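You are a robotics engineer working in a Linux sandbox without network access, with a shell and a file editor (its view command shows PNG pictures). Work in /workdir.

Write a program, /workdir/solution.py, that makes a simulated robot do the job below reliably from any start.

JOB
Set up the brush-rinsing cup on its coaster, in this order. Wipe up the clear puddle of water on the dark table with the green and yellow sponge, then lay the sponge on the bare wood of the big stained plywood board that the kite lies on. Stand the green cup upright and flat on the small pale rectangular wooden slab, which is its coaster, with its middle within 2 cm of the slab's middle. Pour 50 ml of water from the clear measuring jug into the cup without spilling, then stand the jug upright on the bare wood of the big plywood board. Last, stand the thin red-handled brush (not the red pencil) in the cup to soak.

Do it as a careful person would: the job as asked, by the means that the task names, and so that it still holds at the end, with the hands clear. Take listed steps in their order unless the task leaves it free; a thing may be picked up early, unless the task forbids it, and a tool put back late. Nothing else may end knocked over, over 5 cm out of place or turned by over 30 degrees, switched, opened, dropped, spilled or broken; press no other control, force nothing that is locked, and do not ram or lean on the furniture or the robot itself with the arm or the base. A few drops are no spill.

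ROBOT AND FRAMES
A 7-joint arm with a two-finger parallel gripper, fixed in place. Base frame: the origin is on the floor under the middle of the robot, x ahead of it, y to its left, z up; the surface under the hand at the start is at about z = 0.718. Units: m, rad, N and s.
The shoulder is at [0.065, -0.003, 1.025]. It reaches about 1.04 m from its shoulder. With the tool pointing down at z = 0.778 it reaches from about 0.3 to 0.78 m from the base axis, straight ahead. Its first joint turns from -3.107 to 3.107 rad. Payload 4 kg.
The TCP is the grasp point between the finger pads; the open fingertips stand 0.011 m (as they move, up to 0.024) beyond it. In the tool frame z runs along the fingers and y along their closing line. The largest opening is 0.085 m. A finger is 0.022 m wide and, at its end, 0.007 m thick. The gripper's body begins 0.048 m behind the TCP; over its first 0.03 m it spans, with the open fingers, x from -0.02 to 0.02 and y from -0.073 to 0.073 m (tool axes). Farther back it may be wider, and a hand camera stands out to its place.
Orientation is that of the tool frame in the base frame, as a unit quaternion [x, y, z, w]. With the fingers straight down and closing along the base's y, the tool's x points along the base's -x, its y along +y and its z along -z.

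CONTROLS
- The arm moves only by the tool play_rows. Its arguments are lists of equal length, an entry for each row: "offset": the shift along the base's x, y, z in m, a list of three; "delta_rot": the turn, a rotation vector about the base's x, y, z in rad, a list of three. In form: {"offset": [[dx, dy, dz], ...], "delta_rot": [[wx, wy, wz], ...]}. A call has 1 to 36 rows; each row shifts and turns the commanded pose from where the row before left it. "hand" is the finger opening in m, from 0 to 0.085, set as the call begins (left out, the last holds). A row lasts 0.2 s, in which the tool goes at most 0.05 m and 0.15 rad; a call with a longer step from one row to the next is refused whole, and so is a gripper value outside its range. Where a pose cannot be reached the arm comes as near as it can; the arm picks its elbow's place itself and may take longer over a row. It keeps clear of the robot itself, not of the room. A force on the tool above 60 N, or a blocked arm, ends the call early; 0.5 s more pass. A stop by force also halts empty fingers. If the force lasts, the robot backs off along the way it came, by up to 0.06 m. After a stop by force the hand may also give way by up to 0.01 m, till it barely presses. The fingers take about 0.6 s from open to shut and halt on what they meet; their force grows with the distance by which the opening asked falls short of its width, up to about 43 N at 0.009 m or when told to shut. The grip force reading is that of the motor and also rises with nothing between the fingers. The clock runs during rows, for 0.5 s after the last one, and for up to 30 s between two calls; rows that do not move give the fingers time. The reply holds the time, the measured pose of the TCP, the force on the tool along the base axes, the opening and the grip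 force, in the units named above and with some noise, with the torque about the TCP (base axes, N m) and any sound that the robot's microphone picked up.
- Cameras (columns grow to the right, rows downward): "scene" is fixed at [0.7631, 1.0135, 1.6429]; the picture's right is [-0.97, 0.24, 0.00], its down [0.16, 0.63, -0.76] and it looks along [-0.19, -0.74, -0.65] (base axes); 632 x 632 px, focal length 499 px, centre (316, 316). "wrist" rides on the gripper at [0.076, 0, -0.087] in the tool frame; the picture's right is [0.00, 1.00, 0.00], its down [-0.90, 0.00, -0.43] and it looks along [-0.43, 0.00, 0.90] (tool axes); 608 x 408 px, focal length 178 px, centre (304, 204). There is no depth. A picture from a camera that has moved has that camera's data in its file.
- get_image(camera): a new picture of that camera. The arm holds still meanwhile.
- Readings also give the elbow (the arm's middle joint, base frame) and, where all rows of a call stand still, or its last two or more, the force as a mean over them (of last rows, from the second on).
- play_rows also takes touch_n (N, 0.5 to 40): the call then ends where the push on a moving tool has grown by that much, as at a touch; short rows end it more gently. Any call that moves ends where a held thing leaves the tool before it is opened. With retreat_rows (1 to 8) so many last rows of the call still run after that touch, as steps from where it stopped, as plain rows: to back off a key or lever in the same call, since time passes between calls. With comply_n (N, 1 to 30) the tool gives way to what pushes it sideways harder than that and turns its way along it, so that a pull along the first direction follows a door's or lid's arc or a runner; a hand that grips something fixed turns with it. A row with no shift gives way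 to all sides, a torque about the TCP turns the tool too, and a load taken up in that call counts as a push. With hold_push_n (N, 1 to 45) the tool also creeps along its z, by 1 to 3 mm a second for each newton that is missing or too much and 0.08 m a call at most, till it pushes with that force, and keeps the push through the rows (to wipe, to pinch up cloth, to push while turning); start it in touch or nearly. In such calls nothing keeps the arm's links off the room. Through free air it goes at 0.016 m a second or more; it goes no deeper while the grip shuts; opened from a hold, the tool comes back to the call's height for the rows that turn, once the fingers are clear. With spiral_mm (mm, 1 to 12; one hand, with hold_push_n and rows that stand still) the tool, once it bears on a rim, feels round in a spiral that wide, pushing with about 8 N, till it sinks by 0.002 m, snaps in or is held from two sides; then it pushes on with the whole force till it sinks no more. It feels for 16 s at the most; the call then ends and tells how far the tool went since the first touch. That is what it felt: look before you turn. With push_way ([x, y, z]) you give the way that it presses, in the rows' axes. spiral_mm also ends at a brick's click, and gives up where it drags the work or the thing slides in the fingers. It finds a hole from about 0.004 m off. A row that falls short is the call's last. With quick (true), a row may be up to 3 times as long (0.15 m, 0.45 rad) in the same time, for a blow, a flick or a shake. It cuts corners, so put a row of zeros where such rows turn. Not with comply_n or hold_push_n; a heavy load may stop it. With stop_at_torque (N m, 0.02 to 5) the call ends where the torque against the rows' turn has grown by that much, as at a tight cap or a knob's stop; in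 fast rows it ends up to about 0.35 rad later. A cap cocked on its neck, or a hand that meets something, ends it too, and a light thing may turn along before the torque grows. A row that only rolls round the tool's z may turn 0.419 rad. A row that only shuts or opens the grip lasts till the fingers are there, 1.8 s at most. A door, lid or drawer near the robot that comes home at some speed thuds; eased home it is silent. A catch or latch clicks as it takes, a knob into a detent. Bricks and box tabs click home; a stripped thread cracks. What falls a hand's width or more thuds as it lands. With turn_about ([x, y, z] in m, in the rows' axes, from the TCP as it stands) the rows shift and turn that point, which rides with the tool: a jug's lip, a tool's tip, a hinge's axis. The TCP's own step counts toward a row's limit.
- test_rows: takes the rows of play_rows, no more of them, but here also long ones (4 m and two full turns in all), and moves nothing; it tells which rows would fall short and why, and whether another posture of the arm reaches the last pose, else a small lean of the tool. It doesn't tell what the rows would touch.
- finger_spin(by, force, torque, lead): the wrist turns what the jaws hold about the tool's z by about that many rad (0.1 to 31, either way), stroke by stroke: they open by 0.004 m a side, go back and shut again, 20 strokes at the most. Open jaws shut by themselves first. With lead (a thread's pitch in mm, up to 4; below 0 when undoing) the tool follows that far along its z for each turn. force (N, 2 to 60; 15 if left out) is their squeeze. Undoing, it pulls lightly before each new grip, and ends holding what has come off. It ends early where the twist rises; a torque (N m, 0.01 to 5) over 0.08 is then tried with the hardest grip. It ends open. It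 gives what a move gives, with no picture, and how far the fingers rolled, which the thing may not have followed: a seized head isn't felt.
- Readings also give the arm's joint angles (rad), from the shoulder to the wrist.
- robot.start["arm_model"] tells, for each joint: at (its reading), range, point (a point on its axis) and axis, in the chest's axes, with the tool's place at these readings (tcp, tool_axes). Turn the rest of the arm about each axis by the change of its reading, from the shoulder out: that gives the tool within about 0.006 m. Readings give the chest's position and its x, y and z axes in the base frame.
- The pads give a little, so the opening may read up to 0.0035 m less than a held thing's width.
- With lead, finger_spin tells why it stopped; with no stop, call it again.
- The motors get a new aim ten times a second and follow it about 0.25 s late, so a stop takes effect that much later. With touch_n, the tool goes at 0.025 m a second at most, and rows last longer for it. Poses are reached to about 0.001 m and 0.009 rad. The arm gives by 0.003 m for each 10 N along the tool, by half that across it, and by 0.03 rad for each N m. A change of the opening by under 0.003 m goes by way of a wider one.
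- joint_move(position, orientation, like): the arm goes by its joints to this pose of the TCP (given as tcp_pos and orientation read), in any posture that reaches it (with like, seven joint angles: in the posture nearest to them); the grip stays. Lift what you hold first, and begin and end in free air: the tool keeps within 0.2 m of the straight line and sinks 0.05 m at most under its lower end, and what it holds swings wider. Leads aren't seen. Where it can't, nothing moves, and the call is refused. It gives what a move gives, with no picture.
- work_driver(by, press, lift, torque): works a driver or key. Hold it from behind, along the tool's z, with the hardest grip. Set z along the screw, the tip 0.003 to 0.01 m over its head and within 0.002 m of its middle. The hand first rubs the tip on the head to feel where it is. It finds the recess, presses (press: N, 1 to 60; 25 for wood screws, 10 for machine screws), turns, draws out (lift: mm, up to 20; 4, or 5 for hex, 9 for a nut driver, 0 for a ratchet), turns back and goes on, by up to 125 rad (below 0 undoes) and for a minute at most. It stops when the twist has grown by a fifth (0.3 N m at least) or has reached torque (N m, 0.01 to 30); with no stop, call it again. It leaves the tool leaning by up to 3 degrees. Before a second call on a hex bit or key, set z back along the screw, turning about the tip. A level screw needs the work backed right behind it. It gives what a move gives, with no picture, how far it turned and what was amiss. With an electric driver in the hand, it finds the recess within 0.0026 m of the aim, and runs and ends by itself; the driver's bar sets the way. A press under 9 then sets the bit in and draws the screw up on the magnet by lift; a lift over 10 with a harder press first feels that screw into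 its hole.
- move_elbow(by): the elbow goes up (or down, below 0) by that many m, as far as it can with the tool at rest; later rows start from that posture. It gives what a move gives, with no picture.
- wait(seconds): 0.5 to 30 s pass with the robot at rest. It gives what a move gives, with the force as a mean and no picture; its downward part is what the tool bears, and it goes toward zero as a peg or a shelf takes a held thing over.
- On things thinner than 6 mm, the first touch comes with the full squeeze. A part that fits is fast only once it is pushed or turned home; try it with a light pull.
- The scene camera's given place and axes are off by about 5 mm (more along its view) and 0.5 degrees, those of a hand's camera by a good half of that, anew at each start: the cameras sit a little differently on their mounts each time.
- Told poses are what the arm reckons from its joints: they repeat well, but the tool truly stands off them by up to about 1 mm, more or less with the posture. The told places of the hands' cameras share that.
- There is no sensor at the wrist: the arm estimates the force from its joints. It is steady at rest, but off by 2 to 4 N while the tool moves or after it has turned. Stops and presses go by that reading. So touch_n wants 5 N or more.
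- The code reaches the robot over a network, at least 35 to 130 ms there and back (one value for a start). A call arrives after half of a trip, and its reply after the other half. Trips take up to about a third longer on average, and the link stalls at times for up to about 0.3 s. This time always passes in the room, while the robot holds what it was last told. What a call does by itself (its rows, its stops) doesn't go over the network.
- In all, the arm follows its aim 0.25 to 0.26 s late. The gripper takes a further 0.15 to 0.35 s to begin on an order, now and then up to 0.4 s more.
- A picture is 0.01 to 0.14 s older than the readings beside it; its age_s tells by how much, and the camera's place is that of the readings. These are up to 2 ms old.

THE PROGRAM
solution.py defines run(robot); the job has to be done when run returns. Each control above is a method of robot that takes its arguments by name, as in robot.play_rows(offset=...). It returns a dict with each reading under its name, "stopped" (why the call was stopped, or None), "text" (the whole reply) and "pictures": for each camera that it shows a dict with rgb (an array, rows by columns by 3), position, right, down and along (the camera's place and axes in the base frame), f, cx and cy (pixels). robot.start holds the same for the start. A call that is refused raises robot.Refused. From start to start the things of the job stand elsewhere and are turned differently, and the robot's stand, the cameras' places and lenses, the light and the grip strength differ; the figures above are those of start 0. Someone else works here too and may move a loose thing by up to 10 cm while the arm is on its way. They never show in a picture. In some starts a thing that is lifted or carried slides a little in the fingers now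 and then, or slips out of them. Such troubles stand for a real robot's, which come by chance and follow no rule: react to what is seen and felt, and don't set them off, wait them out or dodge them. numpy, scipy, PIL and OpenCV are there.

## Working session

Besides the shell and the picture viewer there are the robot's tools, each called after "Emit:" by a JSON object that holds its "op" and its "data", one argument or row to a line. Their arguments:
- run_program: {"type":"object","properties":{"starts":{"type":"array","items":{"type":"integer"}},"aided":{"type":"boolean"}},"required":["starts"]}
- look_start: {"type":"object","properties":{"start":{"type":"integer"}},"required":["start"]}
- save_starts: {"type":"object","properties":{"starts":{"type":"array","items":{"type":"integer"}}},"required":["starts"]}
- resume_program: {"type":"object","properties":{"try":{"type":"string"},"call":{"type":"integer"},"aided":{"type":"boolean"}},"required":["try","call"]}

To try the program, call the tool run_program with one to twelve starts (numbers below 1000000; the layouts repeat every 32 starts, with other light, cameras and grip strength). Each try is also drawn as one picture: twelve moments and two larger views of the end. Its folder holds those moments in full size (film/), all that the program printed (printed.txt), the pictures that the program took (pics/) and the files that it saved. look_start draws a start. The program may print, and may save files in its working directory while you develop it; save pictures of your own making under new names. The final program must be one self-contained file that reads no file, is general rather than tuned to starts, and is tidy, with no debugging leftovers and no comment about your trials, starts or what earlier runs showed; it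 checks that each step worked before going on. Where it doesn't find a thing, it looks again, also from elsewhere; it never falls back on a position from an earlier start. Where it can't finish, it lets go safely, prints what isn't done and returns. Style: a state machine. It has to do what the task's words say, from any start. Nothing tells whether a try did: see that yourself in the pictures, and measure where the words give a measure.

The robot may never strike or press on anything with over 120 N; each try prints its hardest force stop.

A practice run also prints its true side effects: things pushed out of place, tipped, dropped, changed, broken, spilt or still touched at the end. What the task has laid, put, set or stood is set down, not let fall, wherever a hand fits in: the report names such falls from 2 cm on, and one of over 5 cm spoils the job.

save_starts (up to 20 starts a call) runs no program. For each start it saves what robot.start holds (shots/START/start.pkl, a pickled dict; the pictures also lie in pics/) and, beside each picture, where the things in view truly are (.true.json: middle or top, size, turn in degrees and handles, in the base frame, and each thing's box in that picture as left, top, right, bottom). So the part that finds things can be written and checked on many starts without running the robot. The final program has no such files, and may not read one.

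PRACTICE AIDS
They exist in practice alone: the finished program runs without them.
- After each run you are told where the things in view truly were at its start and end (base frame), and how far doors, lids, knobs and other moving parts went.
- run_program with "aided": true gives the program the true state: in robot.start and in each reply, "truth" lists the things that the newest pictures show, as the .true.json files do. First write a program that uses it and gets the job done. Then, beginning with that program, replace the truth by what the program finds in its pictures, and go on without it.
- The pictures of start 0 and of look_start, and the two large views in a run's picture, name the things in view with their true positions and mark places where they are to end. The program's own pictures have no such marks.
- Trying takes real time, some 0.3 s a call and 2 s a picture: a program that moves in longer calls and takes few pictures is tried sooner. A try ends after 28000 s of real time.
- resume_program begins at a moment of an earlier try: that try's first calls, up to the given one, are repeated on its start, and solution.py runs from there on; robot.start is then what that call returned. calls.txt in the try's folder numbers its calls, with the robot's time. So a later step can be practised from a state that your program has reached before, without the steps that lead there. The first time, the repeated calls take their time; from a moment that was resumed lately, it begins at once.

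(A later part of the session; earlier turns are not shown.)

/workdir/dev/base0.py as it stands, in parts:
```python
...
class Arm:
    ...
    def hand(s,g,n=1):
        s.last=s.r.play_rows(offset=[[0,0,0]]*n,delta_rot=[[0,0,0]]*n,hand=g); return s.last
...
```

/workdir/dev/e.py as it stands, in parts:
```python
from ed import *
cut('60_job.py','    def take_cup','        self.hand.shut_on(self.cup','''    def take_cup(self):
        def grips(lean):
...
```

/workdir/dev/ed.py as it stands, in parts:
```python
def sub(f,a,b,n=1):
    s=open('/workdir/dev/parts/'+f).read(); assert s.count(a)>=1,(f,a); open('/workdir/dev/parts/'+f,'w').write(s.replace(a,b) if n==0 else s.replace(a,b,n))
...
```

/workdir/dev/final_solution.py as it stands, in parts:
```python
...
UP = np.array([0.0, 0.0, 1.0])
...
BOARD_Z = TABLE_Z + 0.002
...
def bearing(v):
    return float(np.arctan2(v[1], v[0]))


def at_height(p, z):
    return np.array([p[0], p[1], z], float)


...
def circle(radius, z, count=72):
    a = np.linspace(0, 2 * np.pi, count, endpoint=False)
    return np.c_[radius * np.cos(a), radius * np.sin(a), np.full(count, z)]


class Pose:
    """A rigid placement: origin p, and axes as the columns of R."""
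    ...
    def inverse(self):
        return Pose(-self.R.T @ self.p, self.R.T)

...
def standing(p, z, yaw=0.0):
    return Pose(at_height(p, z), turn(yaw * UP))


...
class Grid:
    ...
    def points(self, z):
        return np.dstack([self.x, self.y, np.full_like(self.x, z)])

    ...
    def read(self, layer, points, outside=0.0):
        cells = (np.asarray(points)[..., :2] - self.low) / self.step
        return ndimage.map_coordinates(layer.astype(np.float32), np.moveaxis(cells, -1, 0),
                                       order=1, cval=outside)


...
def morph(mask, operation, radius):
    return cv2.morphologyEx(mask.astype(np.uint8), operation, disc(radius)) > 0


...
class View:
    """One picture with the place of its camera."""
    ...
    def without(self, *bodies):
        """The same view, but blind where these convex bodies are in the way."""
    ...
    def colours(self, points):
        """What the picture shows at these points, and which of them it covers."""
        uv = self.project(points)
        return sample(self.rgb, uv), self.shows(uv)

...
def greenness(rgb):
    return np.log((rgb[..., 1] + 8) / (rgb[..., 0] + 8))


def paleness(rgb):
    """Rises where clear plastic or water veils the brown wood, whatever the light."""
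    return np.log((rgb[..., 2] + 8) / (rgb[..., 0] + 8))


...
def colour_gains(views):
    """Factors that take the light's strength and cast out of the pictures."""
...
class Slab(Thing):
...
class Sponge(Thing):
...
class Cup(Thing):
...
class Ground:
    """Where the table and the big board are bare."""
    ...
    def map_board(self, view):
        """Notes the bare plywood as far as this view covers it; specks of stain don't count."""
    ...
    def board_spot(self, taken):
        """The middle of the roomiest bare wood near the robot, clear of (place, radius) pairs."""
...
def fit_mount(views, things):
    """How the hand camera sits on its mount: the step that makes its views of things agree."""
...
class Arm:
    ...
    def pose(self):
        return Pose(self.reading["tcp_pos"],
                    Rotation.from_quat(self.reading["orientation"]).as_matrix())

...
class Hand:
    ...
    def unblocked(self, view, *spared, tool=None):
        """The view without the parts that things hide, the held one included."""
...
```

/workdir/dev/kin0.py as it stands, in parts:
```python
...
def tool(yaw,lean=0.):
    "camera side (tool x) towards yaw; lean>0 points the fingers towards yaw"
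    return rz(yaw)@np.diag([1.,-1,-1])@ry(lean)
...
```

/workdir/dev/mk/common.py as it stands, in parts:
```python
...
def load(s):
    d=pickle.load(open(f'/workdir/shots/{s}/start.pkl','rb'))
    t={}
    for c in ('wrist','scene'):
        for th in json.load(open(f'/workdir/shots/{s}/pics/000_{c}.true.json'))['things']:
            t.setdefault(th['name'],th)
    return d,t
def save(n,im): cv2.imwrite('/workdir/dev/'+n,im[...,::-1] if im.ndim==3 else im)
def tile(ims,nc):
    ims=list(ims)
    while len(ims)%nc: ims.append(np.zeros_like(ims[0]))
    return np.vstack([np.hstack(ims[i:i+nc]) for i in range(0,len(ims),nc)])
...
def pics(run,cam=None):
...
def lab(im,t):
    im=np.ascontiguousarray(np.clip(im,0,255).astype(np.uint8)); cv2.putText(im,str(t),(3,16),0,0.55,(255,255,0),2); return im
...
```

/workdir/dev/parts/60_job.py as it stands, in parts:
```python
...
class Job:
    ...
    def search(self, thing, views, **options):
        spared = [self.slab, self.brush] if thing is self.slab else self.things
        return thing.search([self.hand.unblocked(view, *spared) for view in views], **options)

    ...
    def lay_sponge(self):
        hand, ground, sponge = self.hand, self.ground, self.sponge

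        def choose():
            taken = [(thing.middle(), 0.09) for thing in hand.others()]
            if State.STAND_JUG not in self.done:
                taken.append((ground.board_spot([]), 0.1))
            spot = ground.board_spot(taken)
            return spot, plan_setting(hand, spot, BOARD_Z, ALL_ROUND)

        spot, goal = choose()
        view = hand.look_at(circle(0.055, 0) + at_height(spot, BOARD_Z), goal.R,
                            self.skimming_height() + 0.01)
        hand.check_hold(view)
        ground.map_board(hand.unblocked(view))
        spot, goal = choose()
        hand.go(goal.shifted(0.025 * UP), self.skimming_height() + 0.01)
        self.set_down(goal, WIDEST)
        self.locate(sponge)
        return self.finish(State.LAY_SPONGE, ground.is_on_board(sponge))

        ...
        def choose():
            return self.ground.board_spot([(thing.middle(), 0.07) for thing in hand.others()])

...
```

View /workdir/dev/a.png

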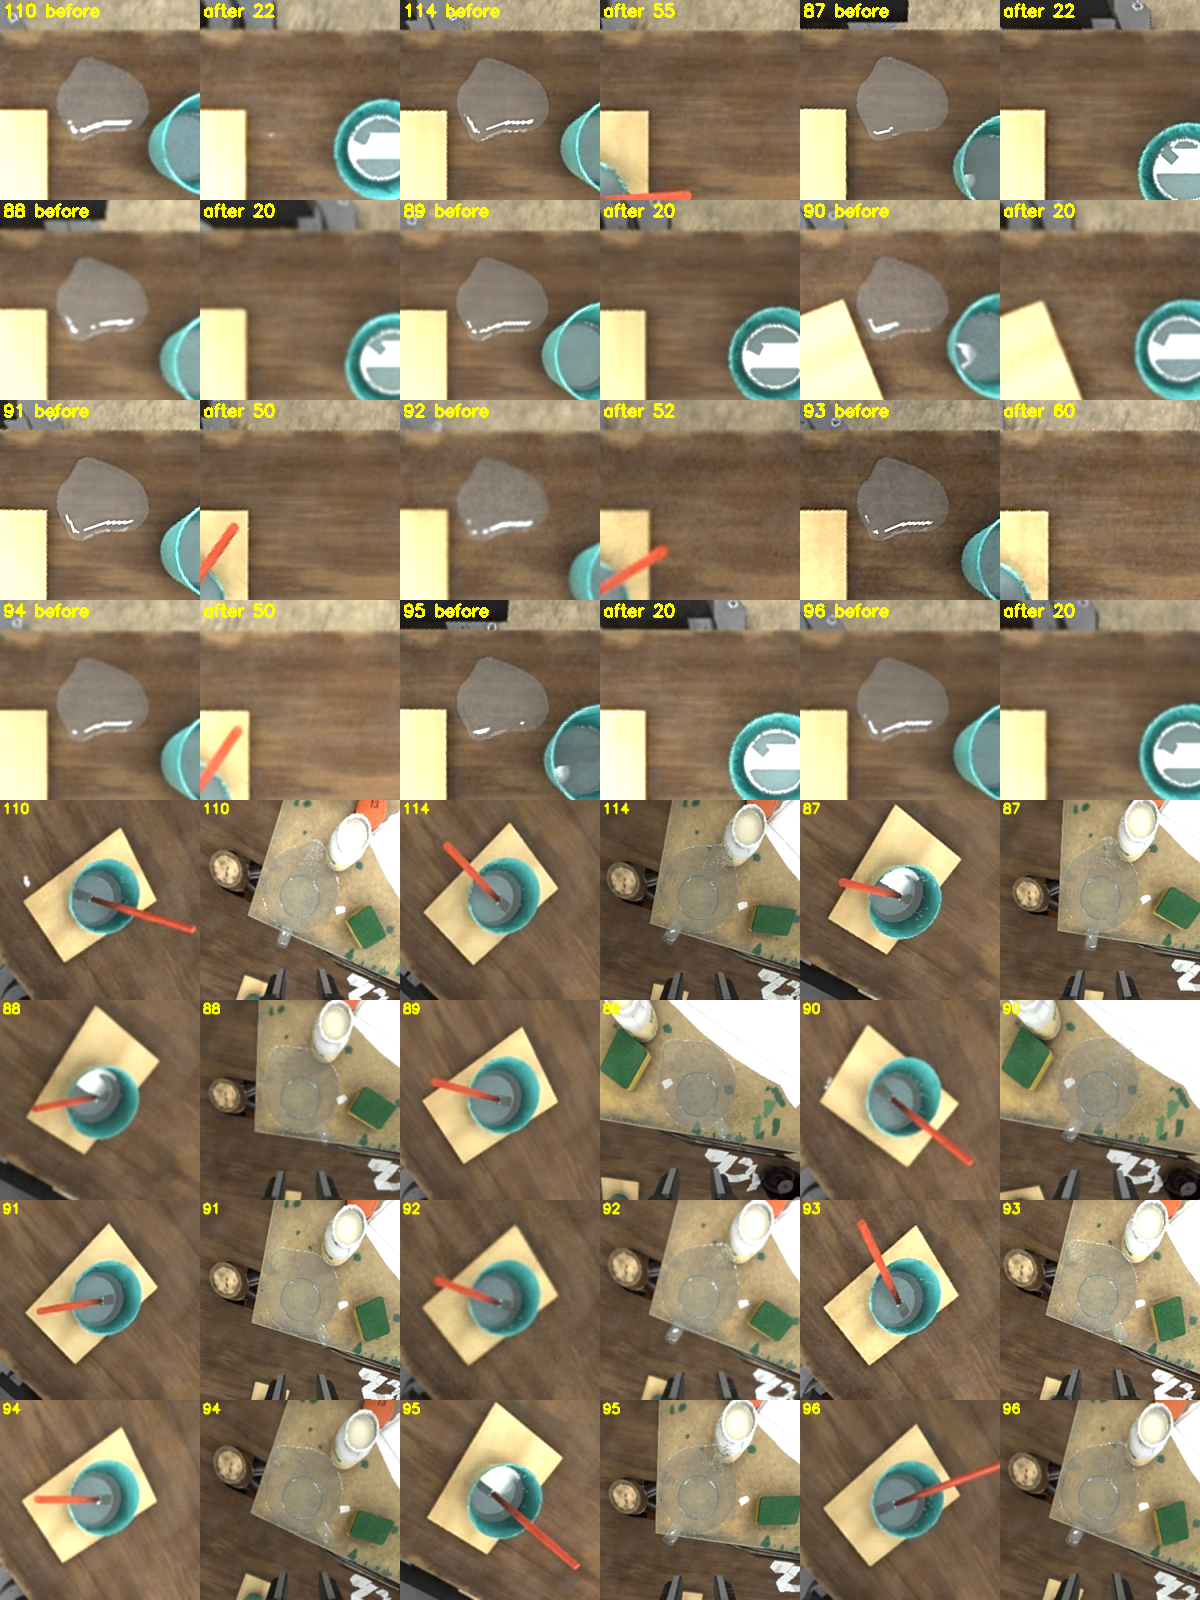

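```bash
cd /workdir/dev; cat > w9.py <<'E'
from common import *
from final_solution import *
ims=[]
for s in (89,90):
    P=pics((32,s),'wrist')[1:]
    g=colour_gains([View(p,gap=.085) for p in P[:5]]); V=[View(p,None,g,.085) for p in P]
    G=Ground()
    for v in V[:5]: G.map_board(v)
    i=next(i for i in range(13,30) if V[i].pose.p[0]>0.52); print(s,g.round(2),i,V[i].pose.p.round(3),G.board_spot([]))
    sl=np.s_[140:290,140:340]
    def show(v,t):
        im=v.colours(G.grid.points(BOARD_Z))[0]; e=G.board^morph(G.board,cv2.MORPH_ERODE,1); im[e]=(255,0,0)
        ims.append(lab(cv2.resize(im[sl],None,fx=2,fy=2),t))
    show(V[4],f'{s} survey'); v=View(P[i],None,g,0.05); G.map_board(v); show(v,'close look')
    ims.append(lab(cv2.resize(v.rgb,(400,300)),'raw'))
    for p in ([0.68,0.29],[0.66,0.33],[0.70,0.11]):
        for w in (V[4],v):
            c=w.colours(circle(0.01,0)+[*p,BOARD_Z])[0].mean(0); print(p,c.round(),round(c.mean()),paleness(c).round(2),greenness(c).round(2),end=' | ')
        print()
save('a.png',tile(ims,3))
E
rm a.png; python w9.py
```

```text
89 [0.99 0.97 0.93] 17 [0.62  0.361 0.847] [0.696 0.302]
[0.68, 0.29] [201. 174. 116.] 164 -0.52 -0.14 | [0.68, 0.29] [188. 164.  86.] 146 -0.73 -0.13 | 
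[0.66, 0.33] [205. 175. 114.] 165 -0.55 -0.15 | [0.66, 0.33] [162. 136.  85.] 128 -0.6 -0.17 | 
[0.7, 0.11] [182. 162. 119.] 154 -0.4 -0.11 | [0.7, 0.11] [208. 184. 139.] 177 -0.39 -0.12 | 
90 [1.05 1.09 1.12] 17 [0.622 0.361 0.844] [0.699 0.296]
[0.68, 0.29] [184. 159. 106.] 150 -0.53 -0.14 | [0.68, 0.29] [196. 171.  86.] 151 -0.77 -0.13 | 
[0.66, 0.33] [189. 163. 106.] 152 -0.55 -0.14 | [0.66, 0.33] [158. 132.  83.] 124 -0.6 -0.17 | 
[0.7, 0.11] [166. 148. 109.] 141 -0.4 -0.11 | [0.7, 0.11] [211. 188. 142.] 180 -0.38 -0.11 | Traceback (most recent call last):
  File "/workdir/dev/w9.py", line 20, in <module>
    save('a.png',tile(ims,3))
                 ~~~~^^^^^^^
  File "/workdir/dev/common.py", line 13, in tile
    return np.vstack([np.hstack(ims[i:i+nc]) for i in range(0,len(ims),nc)])
                      ~~~~~~~~~^^^^^^^^^^^^^
    return _nx.concatenate(arrs, 1, dtype=dtype, casting=casting)
           ~~~~~~~~~~~~~~~^^^^^^^^^^^^^^^^^^^^^^^^^^^^^^^^^^^^^^^
ValueError: all the input array dimensions except for the concatenation axis must match exactly, but along dimension 0, the array at index 0 has size 254 and the array at index 2 has size 300
```

View /workdir/dev/a.png

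```text
The path /workdir/dev/a.png does not exist. Please provide a valid path.
```

```bash
cd /workdir/dev; sed -i 's/(400,300)/(400,254)/; s/i=next(i for i in range(13,30) if V\[i\].pose.p\[0\]>0.52)/i=17/' w9.py; python w9.py >/dev/null
```

```text
(no output)
```

View /workdir/dev/a.png

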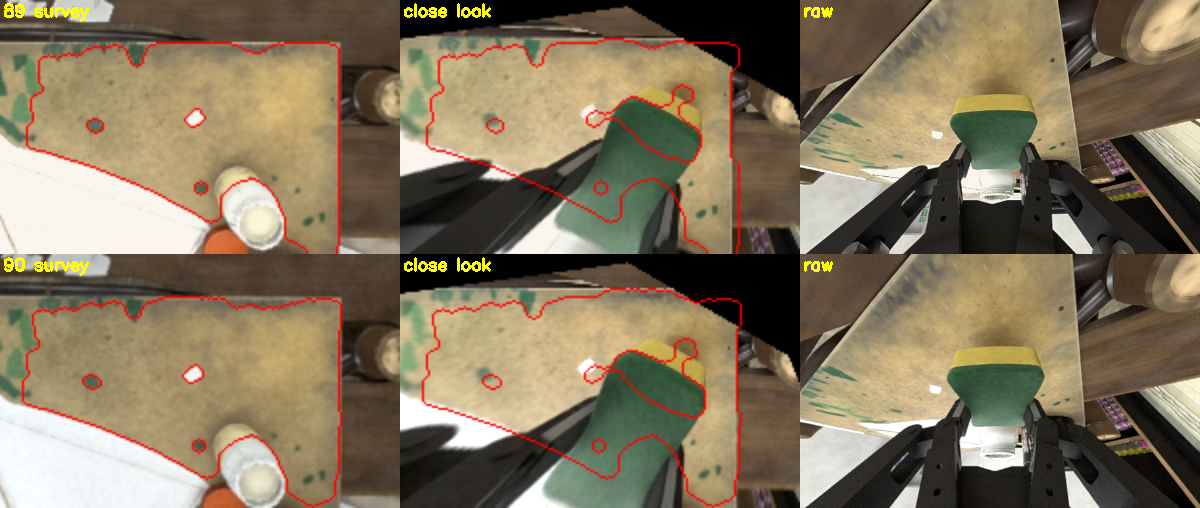

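```bash
cd /workdir/dev; cp final_solution.py final_032.py; python - <<'E'
from ed import *
sub('60_job.py','''        ground.map_board(hand.unblocked(view))
        spot, goal = choose()''','''        shadow = circle(0.085, 0) + at_height(self.arm.pose.p, BOARD_Z)
        ground.map_board(hand.unblocked(view).without(shadow))
        spot, goal = choose()''')
E
python final.py | tail -1; sh build.sh; cat > w10.py <<'E'
from common import *
import re
from final_solution import *
cam=Pose([0.076,0,-0.087],Rotation.from_matrix(np.c_[[0,1,0],[-0.9,0,-0.43],[-0.43,0,0.9]]).as_matrix())
for d in sorted(glob.glob('/workdir/runs/028_*')+glob.glob('/workdir/runs/03[02]_*')):
    r,s=map(int,re.findall(r'(\d+)_start(\d+)',d)[0]); P=pics((r,s),'wrist')[1:]
    g=colour_gains([View(p,gap=.085) for p in P[:5]]); V=[View(p,None,g,.085) for p in P[:8]]
    slab=Slab(); th=[slab,Cup(slab)]
    for t in th: t.pose=next(p for p in (t.search([v]) for v in V[:5]) if p)
    m=fit_mount(V,th)
    by=load(s%32)[1]['plywood work board']; by=(by.get('top') or by.get('middle'))[1]
    G=Ground()
    for v in V[:5]: G.map_board(v)
    i=next(i for i in range(13,40) if P[i+1]['position'][2]>1.04 and P[i+1]['position'][0]>0.58)
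    v=View(P[i],m,g,0.05); tool=v.told@cam.inverse()
    sp=standing(tool.p,tool.p[2]-0.031,bearing(np.cross(UP,tool.R[:,1]))); u=v.without(sp(Sponge.shape)); out=[]
    for w in (u,u.without(circle(0.085,0)+at_height(tool.p,BOARD_Z))):
        H=copy.copy(G); H.map_board(w); j=H.board_spot([]); k=H.board_spot([(j,0.1)]); j=H.board_spot([(k,0.07)])
        out.append(' '.join(f'{x*1000:4.0f}' for x in np.r_[k-[0,by],j-[0,by]]))
    print(s,*out,sep=' | ')
E
python w10.py
```

```text
2113 lines; longest 100
65 |  699   37  699  223 |  699   37  699  223
66 |  699   35  702  218 |  699   35  702  218
67 |  699   38  687  224 |  699   38  696  227
68 |  699   35  690  221 |  699   35  684  221
69 |  699   37  693  223 |  699   37  693  223
70 |  699   37  687  223 |  699   37  696  226
71 |  699   37  696  220 |  699   37  696  214
72 |  696   36  684  222 |  699   36  684  222
73 |  699   40  693  226 |  699   40  693  226
74 |  699   37  684  223 |  699   37  693  244
75 |  702   38  696  227 |  702   38  696  227
76 |  699   35  690  218 |  699   35  690  221
77 |  702   36  690  222 |  702   36  696  219
78 |  699   37  699  217 |  699   37  684  220
79 |  699   37  702  223 |  699   37  702  223
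80 |  702   40  699  226 |  702   40  699  223
81 |  702   38  690  227 |  702   38  690  227
82 |  699   35  696  224 |  699   35  696  224
83 |  699   35  690  224 |  699   35  696  227
84 |  699   38  693  227 |  699   38  693  227
85 |  699   37  684  223 |  699   37  696  226
86 |  699   37  714  220 |  699   37  714  220
110 |  699   37  696  220 |  699   37  690  220
114 |  699   38  696  224 |  702   38  696  224
87 |  699   36  696  222 |  699   36  696  222
88 |  699   39  693  222 |  699   39  696  225
89 |  738  202  699   40 |  699   40  684  220
90 |  738  205  699   40 |  699   40  693  226
91 |  699   35  690  221 |  699   35  696  224
92 |  699   36  684  222 |  699   36  684  222
93 |  699   36  687  219 |  699   36  687  216
94 |  699   37  687  223 |  699   37  687  223
95 |  699   36  702  222 |  696   36  702  222
96 |  699   36  690  225 |  699   36  684  222
```

```bash
cd /workdir && diff dev/final_solution.py solution.py; wc dev/final_solution.py; ls; ls tries 2>/dev/null | tail -5
```

```text
1896,1897c1896
<         shadow = circle(0.085, 0) + at_height(self.arm.pose.p, BOARD_Z)
<         ground.map_board(hand.unblocked(view).without(shadow))
---
>         ground.map_board(hand.unblocked(view))
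 2113 10157 94502 dev/final_solution.py
dev
pics
runs
shots
solution.py
start0
```

```bash
cd /workdir && cp dev/final_solution.py solution.py && cp solution.py dev/final_033.py && python -c "import ast;ast.parse(open('solution.py').read());print('ok')" && sed -n 1875,1925p solution.py
```

```text
ok
        height = self.hand.touch_down(strokes[0])
        self.arm.wait(1.5)
        self.arm.move([pose.shifted(height * UP) for pose in strokes], speed=0.025)
        self.passes += 1
        self.hand.lift(0.035)
        return State.WIPE

    def lay_sponge(self):
        hand, ground, sponge = self.hand, self.ground, self.sponge

        def choose():
            taken = [(thing.middle(), 0.09) for thing in hand.others()]
            if State.STAND_JUG not in self.done:
                taken.append((ground.board_spot([]), 0.1))
            spot = ground.board_spot(taken)
            return spot, plan_setting(hand, spot, BOARD_Z, ALL_ROUND)

        spot, goal = choose()
        view = hand.look_at(circle(0.055, 0) + at_height(spot, BOARD_Z), goal.R,
                            self.skimming_height() + 0.01)
        hand.check_hold(view)
        shadow = circle(0.085, 0) + at_height(self.arm.pose.p, BOARD_Z)
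        ground.map_board(hand.unblocked(view).without(shadow))
        spot, goal = choose()
        hand.go(goal.shifted(0.025 * UP), self.skimming_height() + 0.01)
        self.set_down(goal, WIDEST)
        self.locate(sponge)
        return self.finish(State.LAY_SPONGE, ground.is_on_board(sponge))

    # ------------------------------------------------------------ cup

    def take_cup(self):
        def grips(lean):
            sideways = wrap(2 * bearing(cup.pose.p - slab.pose.p) - np.pi) / 2
            return [(0.1 * abs(wrap(yaw - sideways)),
                     Pose([0, 0, Cup.HEIGHT - 0.018], tool_axes(yaw, lean))) for yaw in ALL_ROUND]

        def suits_both_ends(lean):
            return all(plan_grasp(self.hand, cup, grips(lean), WIDEST, place, dearest=1.1)
                       for place in (cup.pose, cup.resting(slab.pose.p)))

        cup, slab = self.cup, self.slab
        self.locate(slab)
        self.locate(cup)
        lean = next(filter(suits_both_ends, (0, 0.25, -0.25)), 0)
        self.enclose(cup, self.close_in(cup, grips(lean), WIDEST))
        self.hand.shut_on(cup, 0.069, (0.072, 0.082))
        self.hand.lift(0.03)
        self.hand.check_hold()
        return self.next_state()
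```

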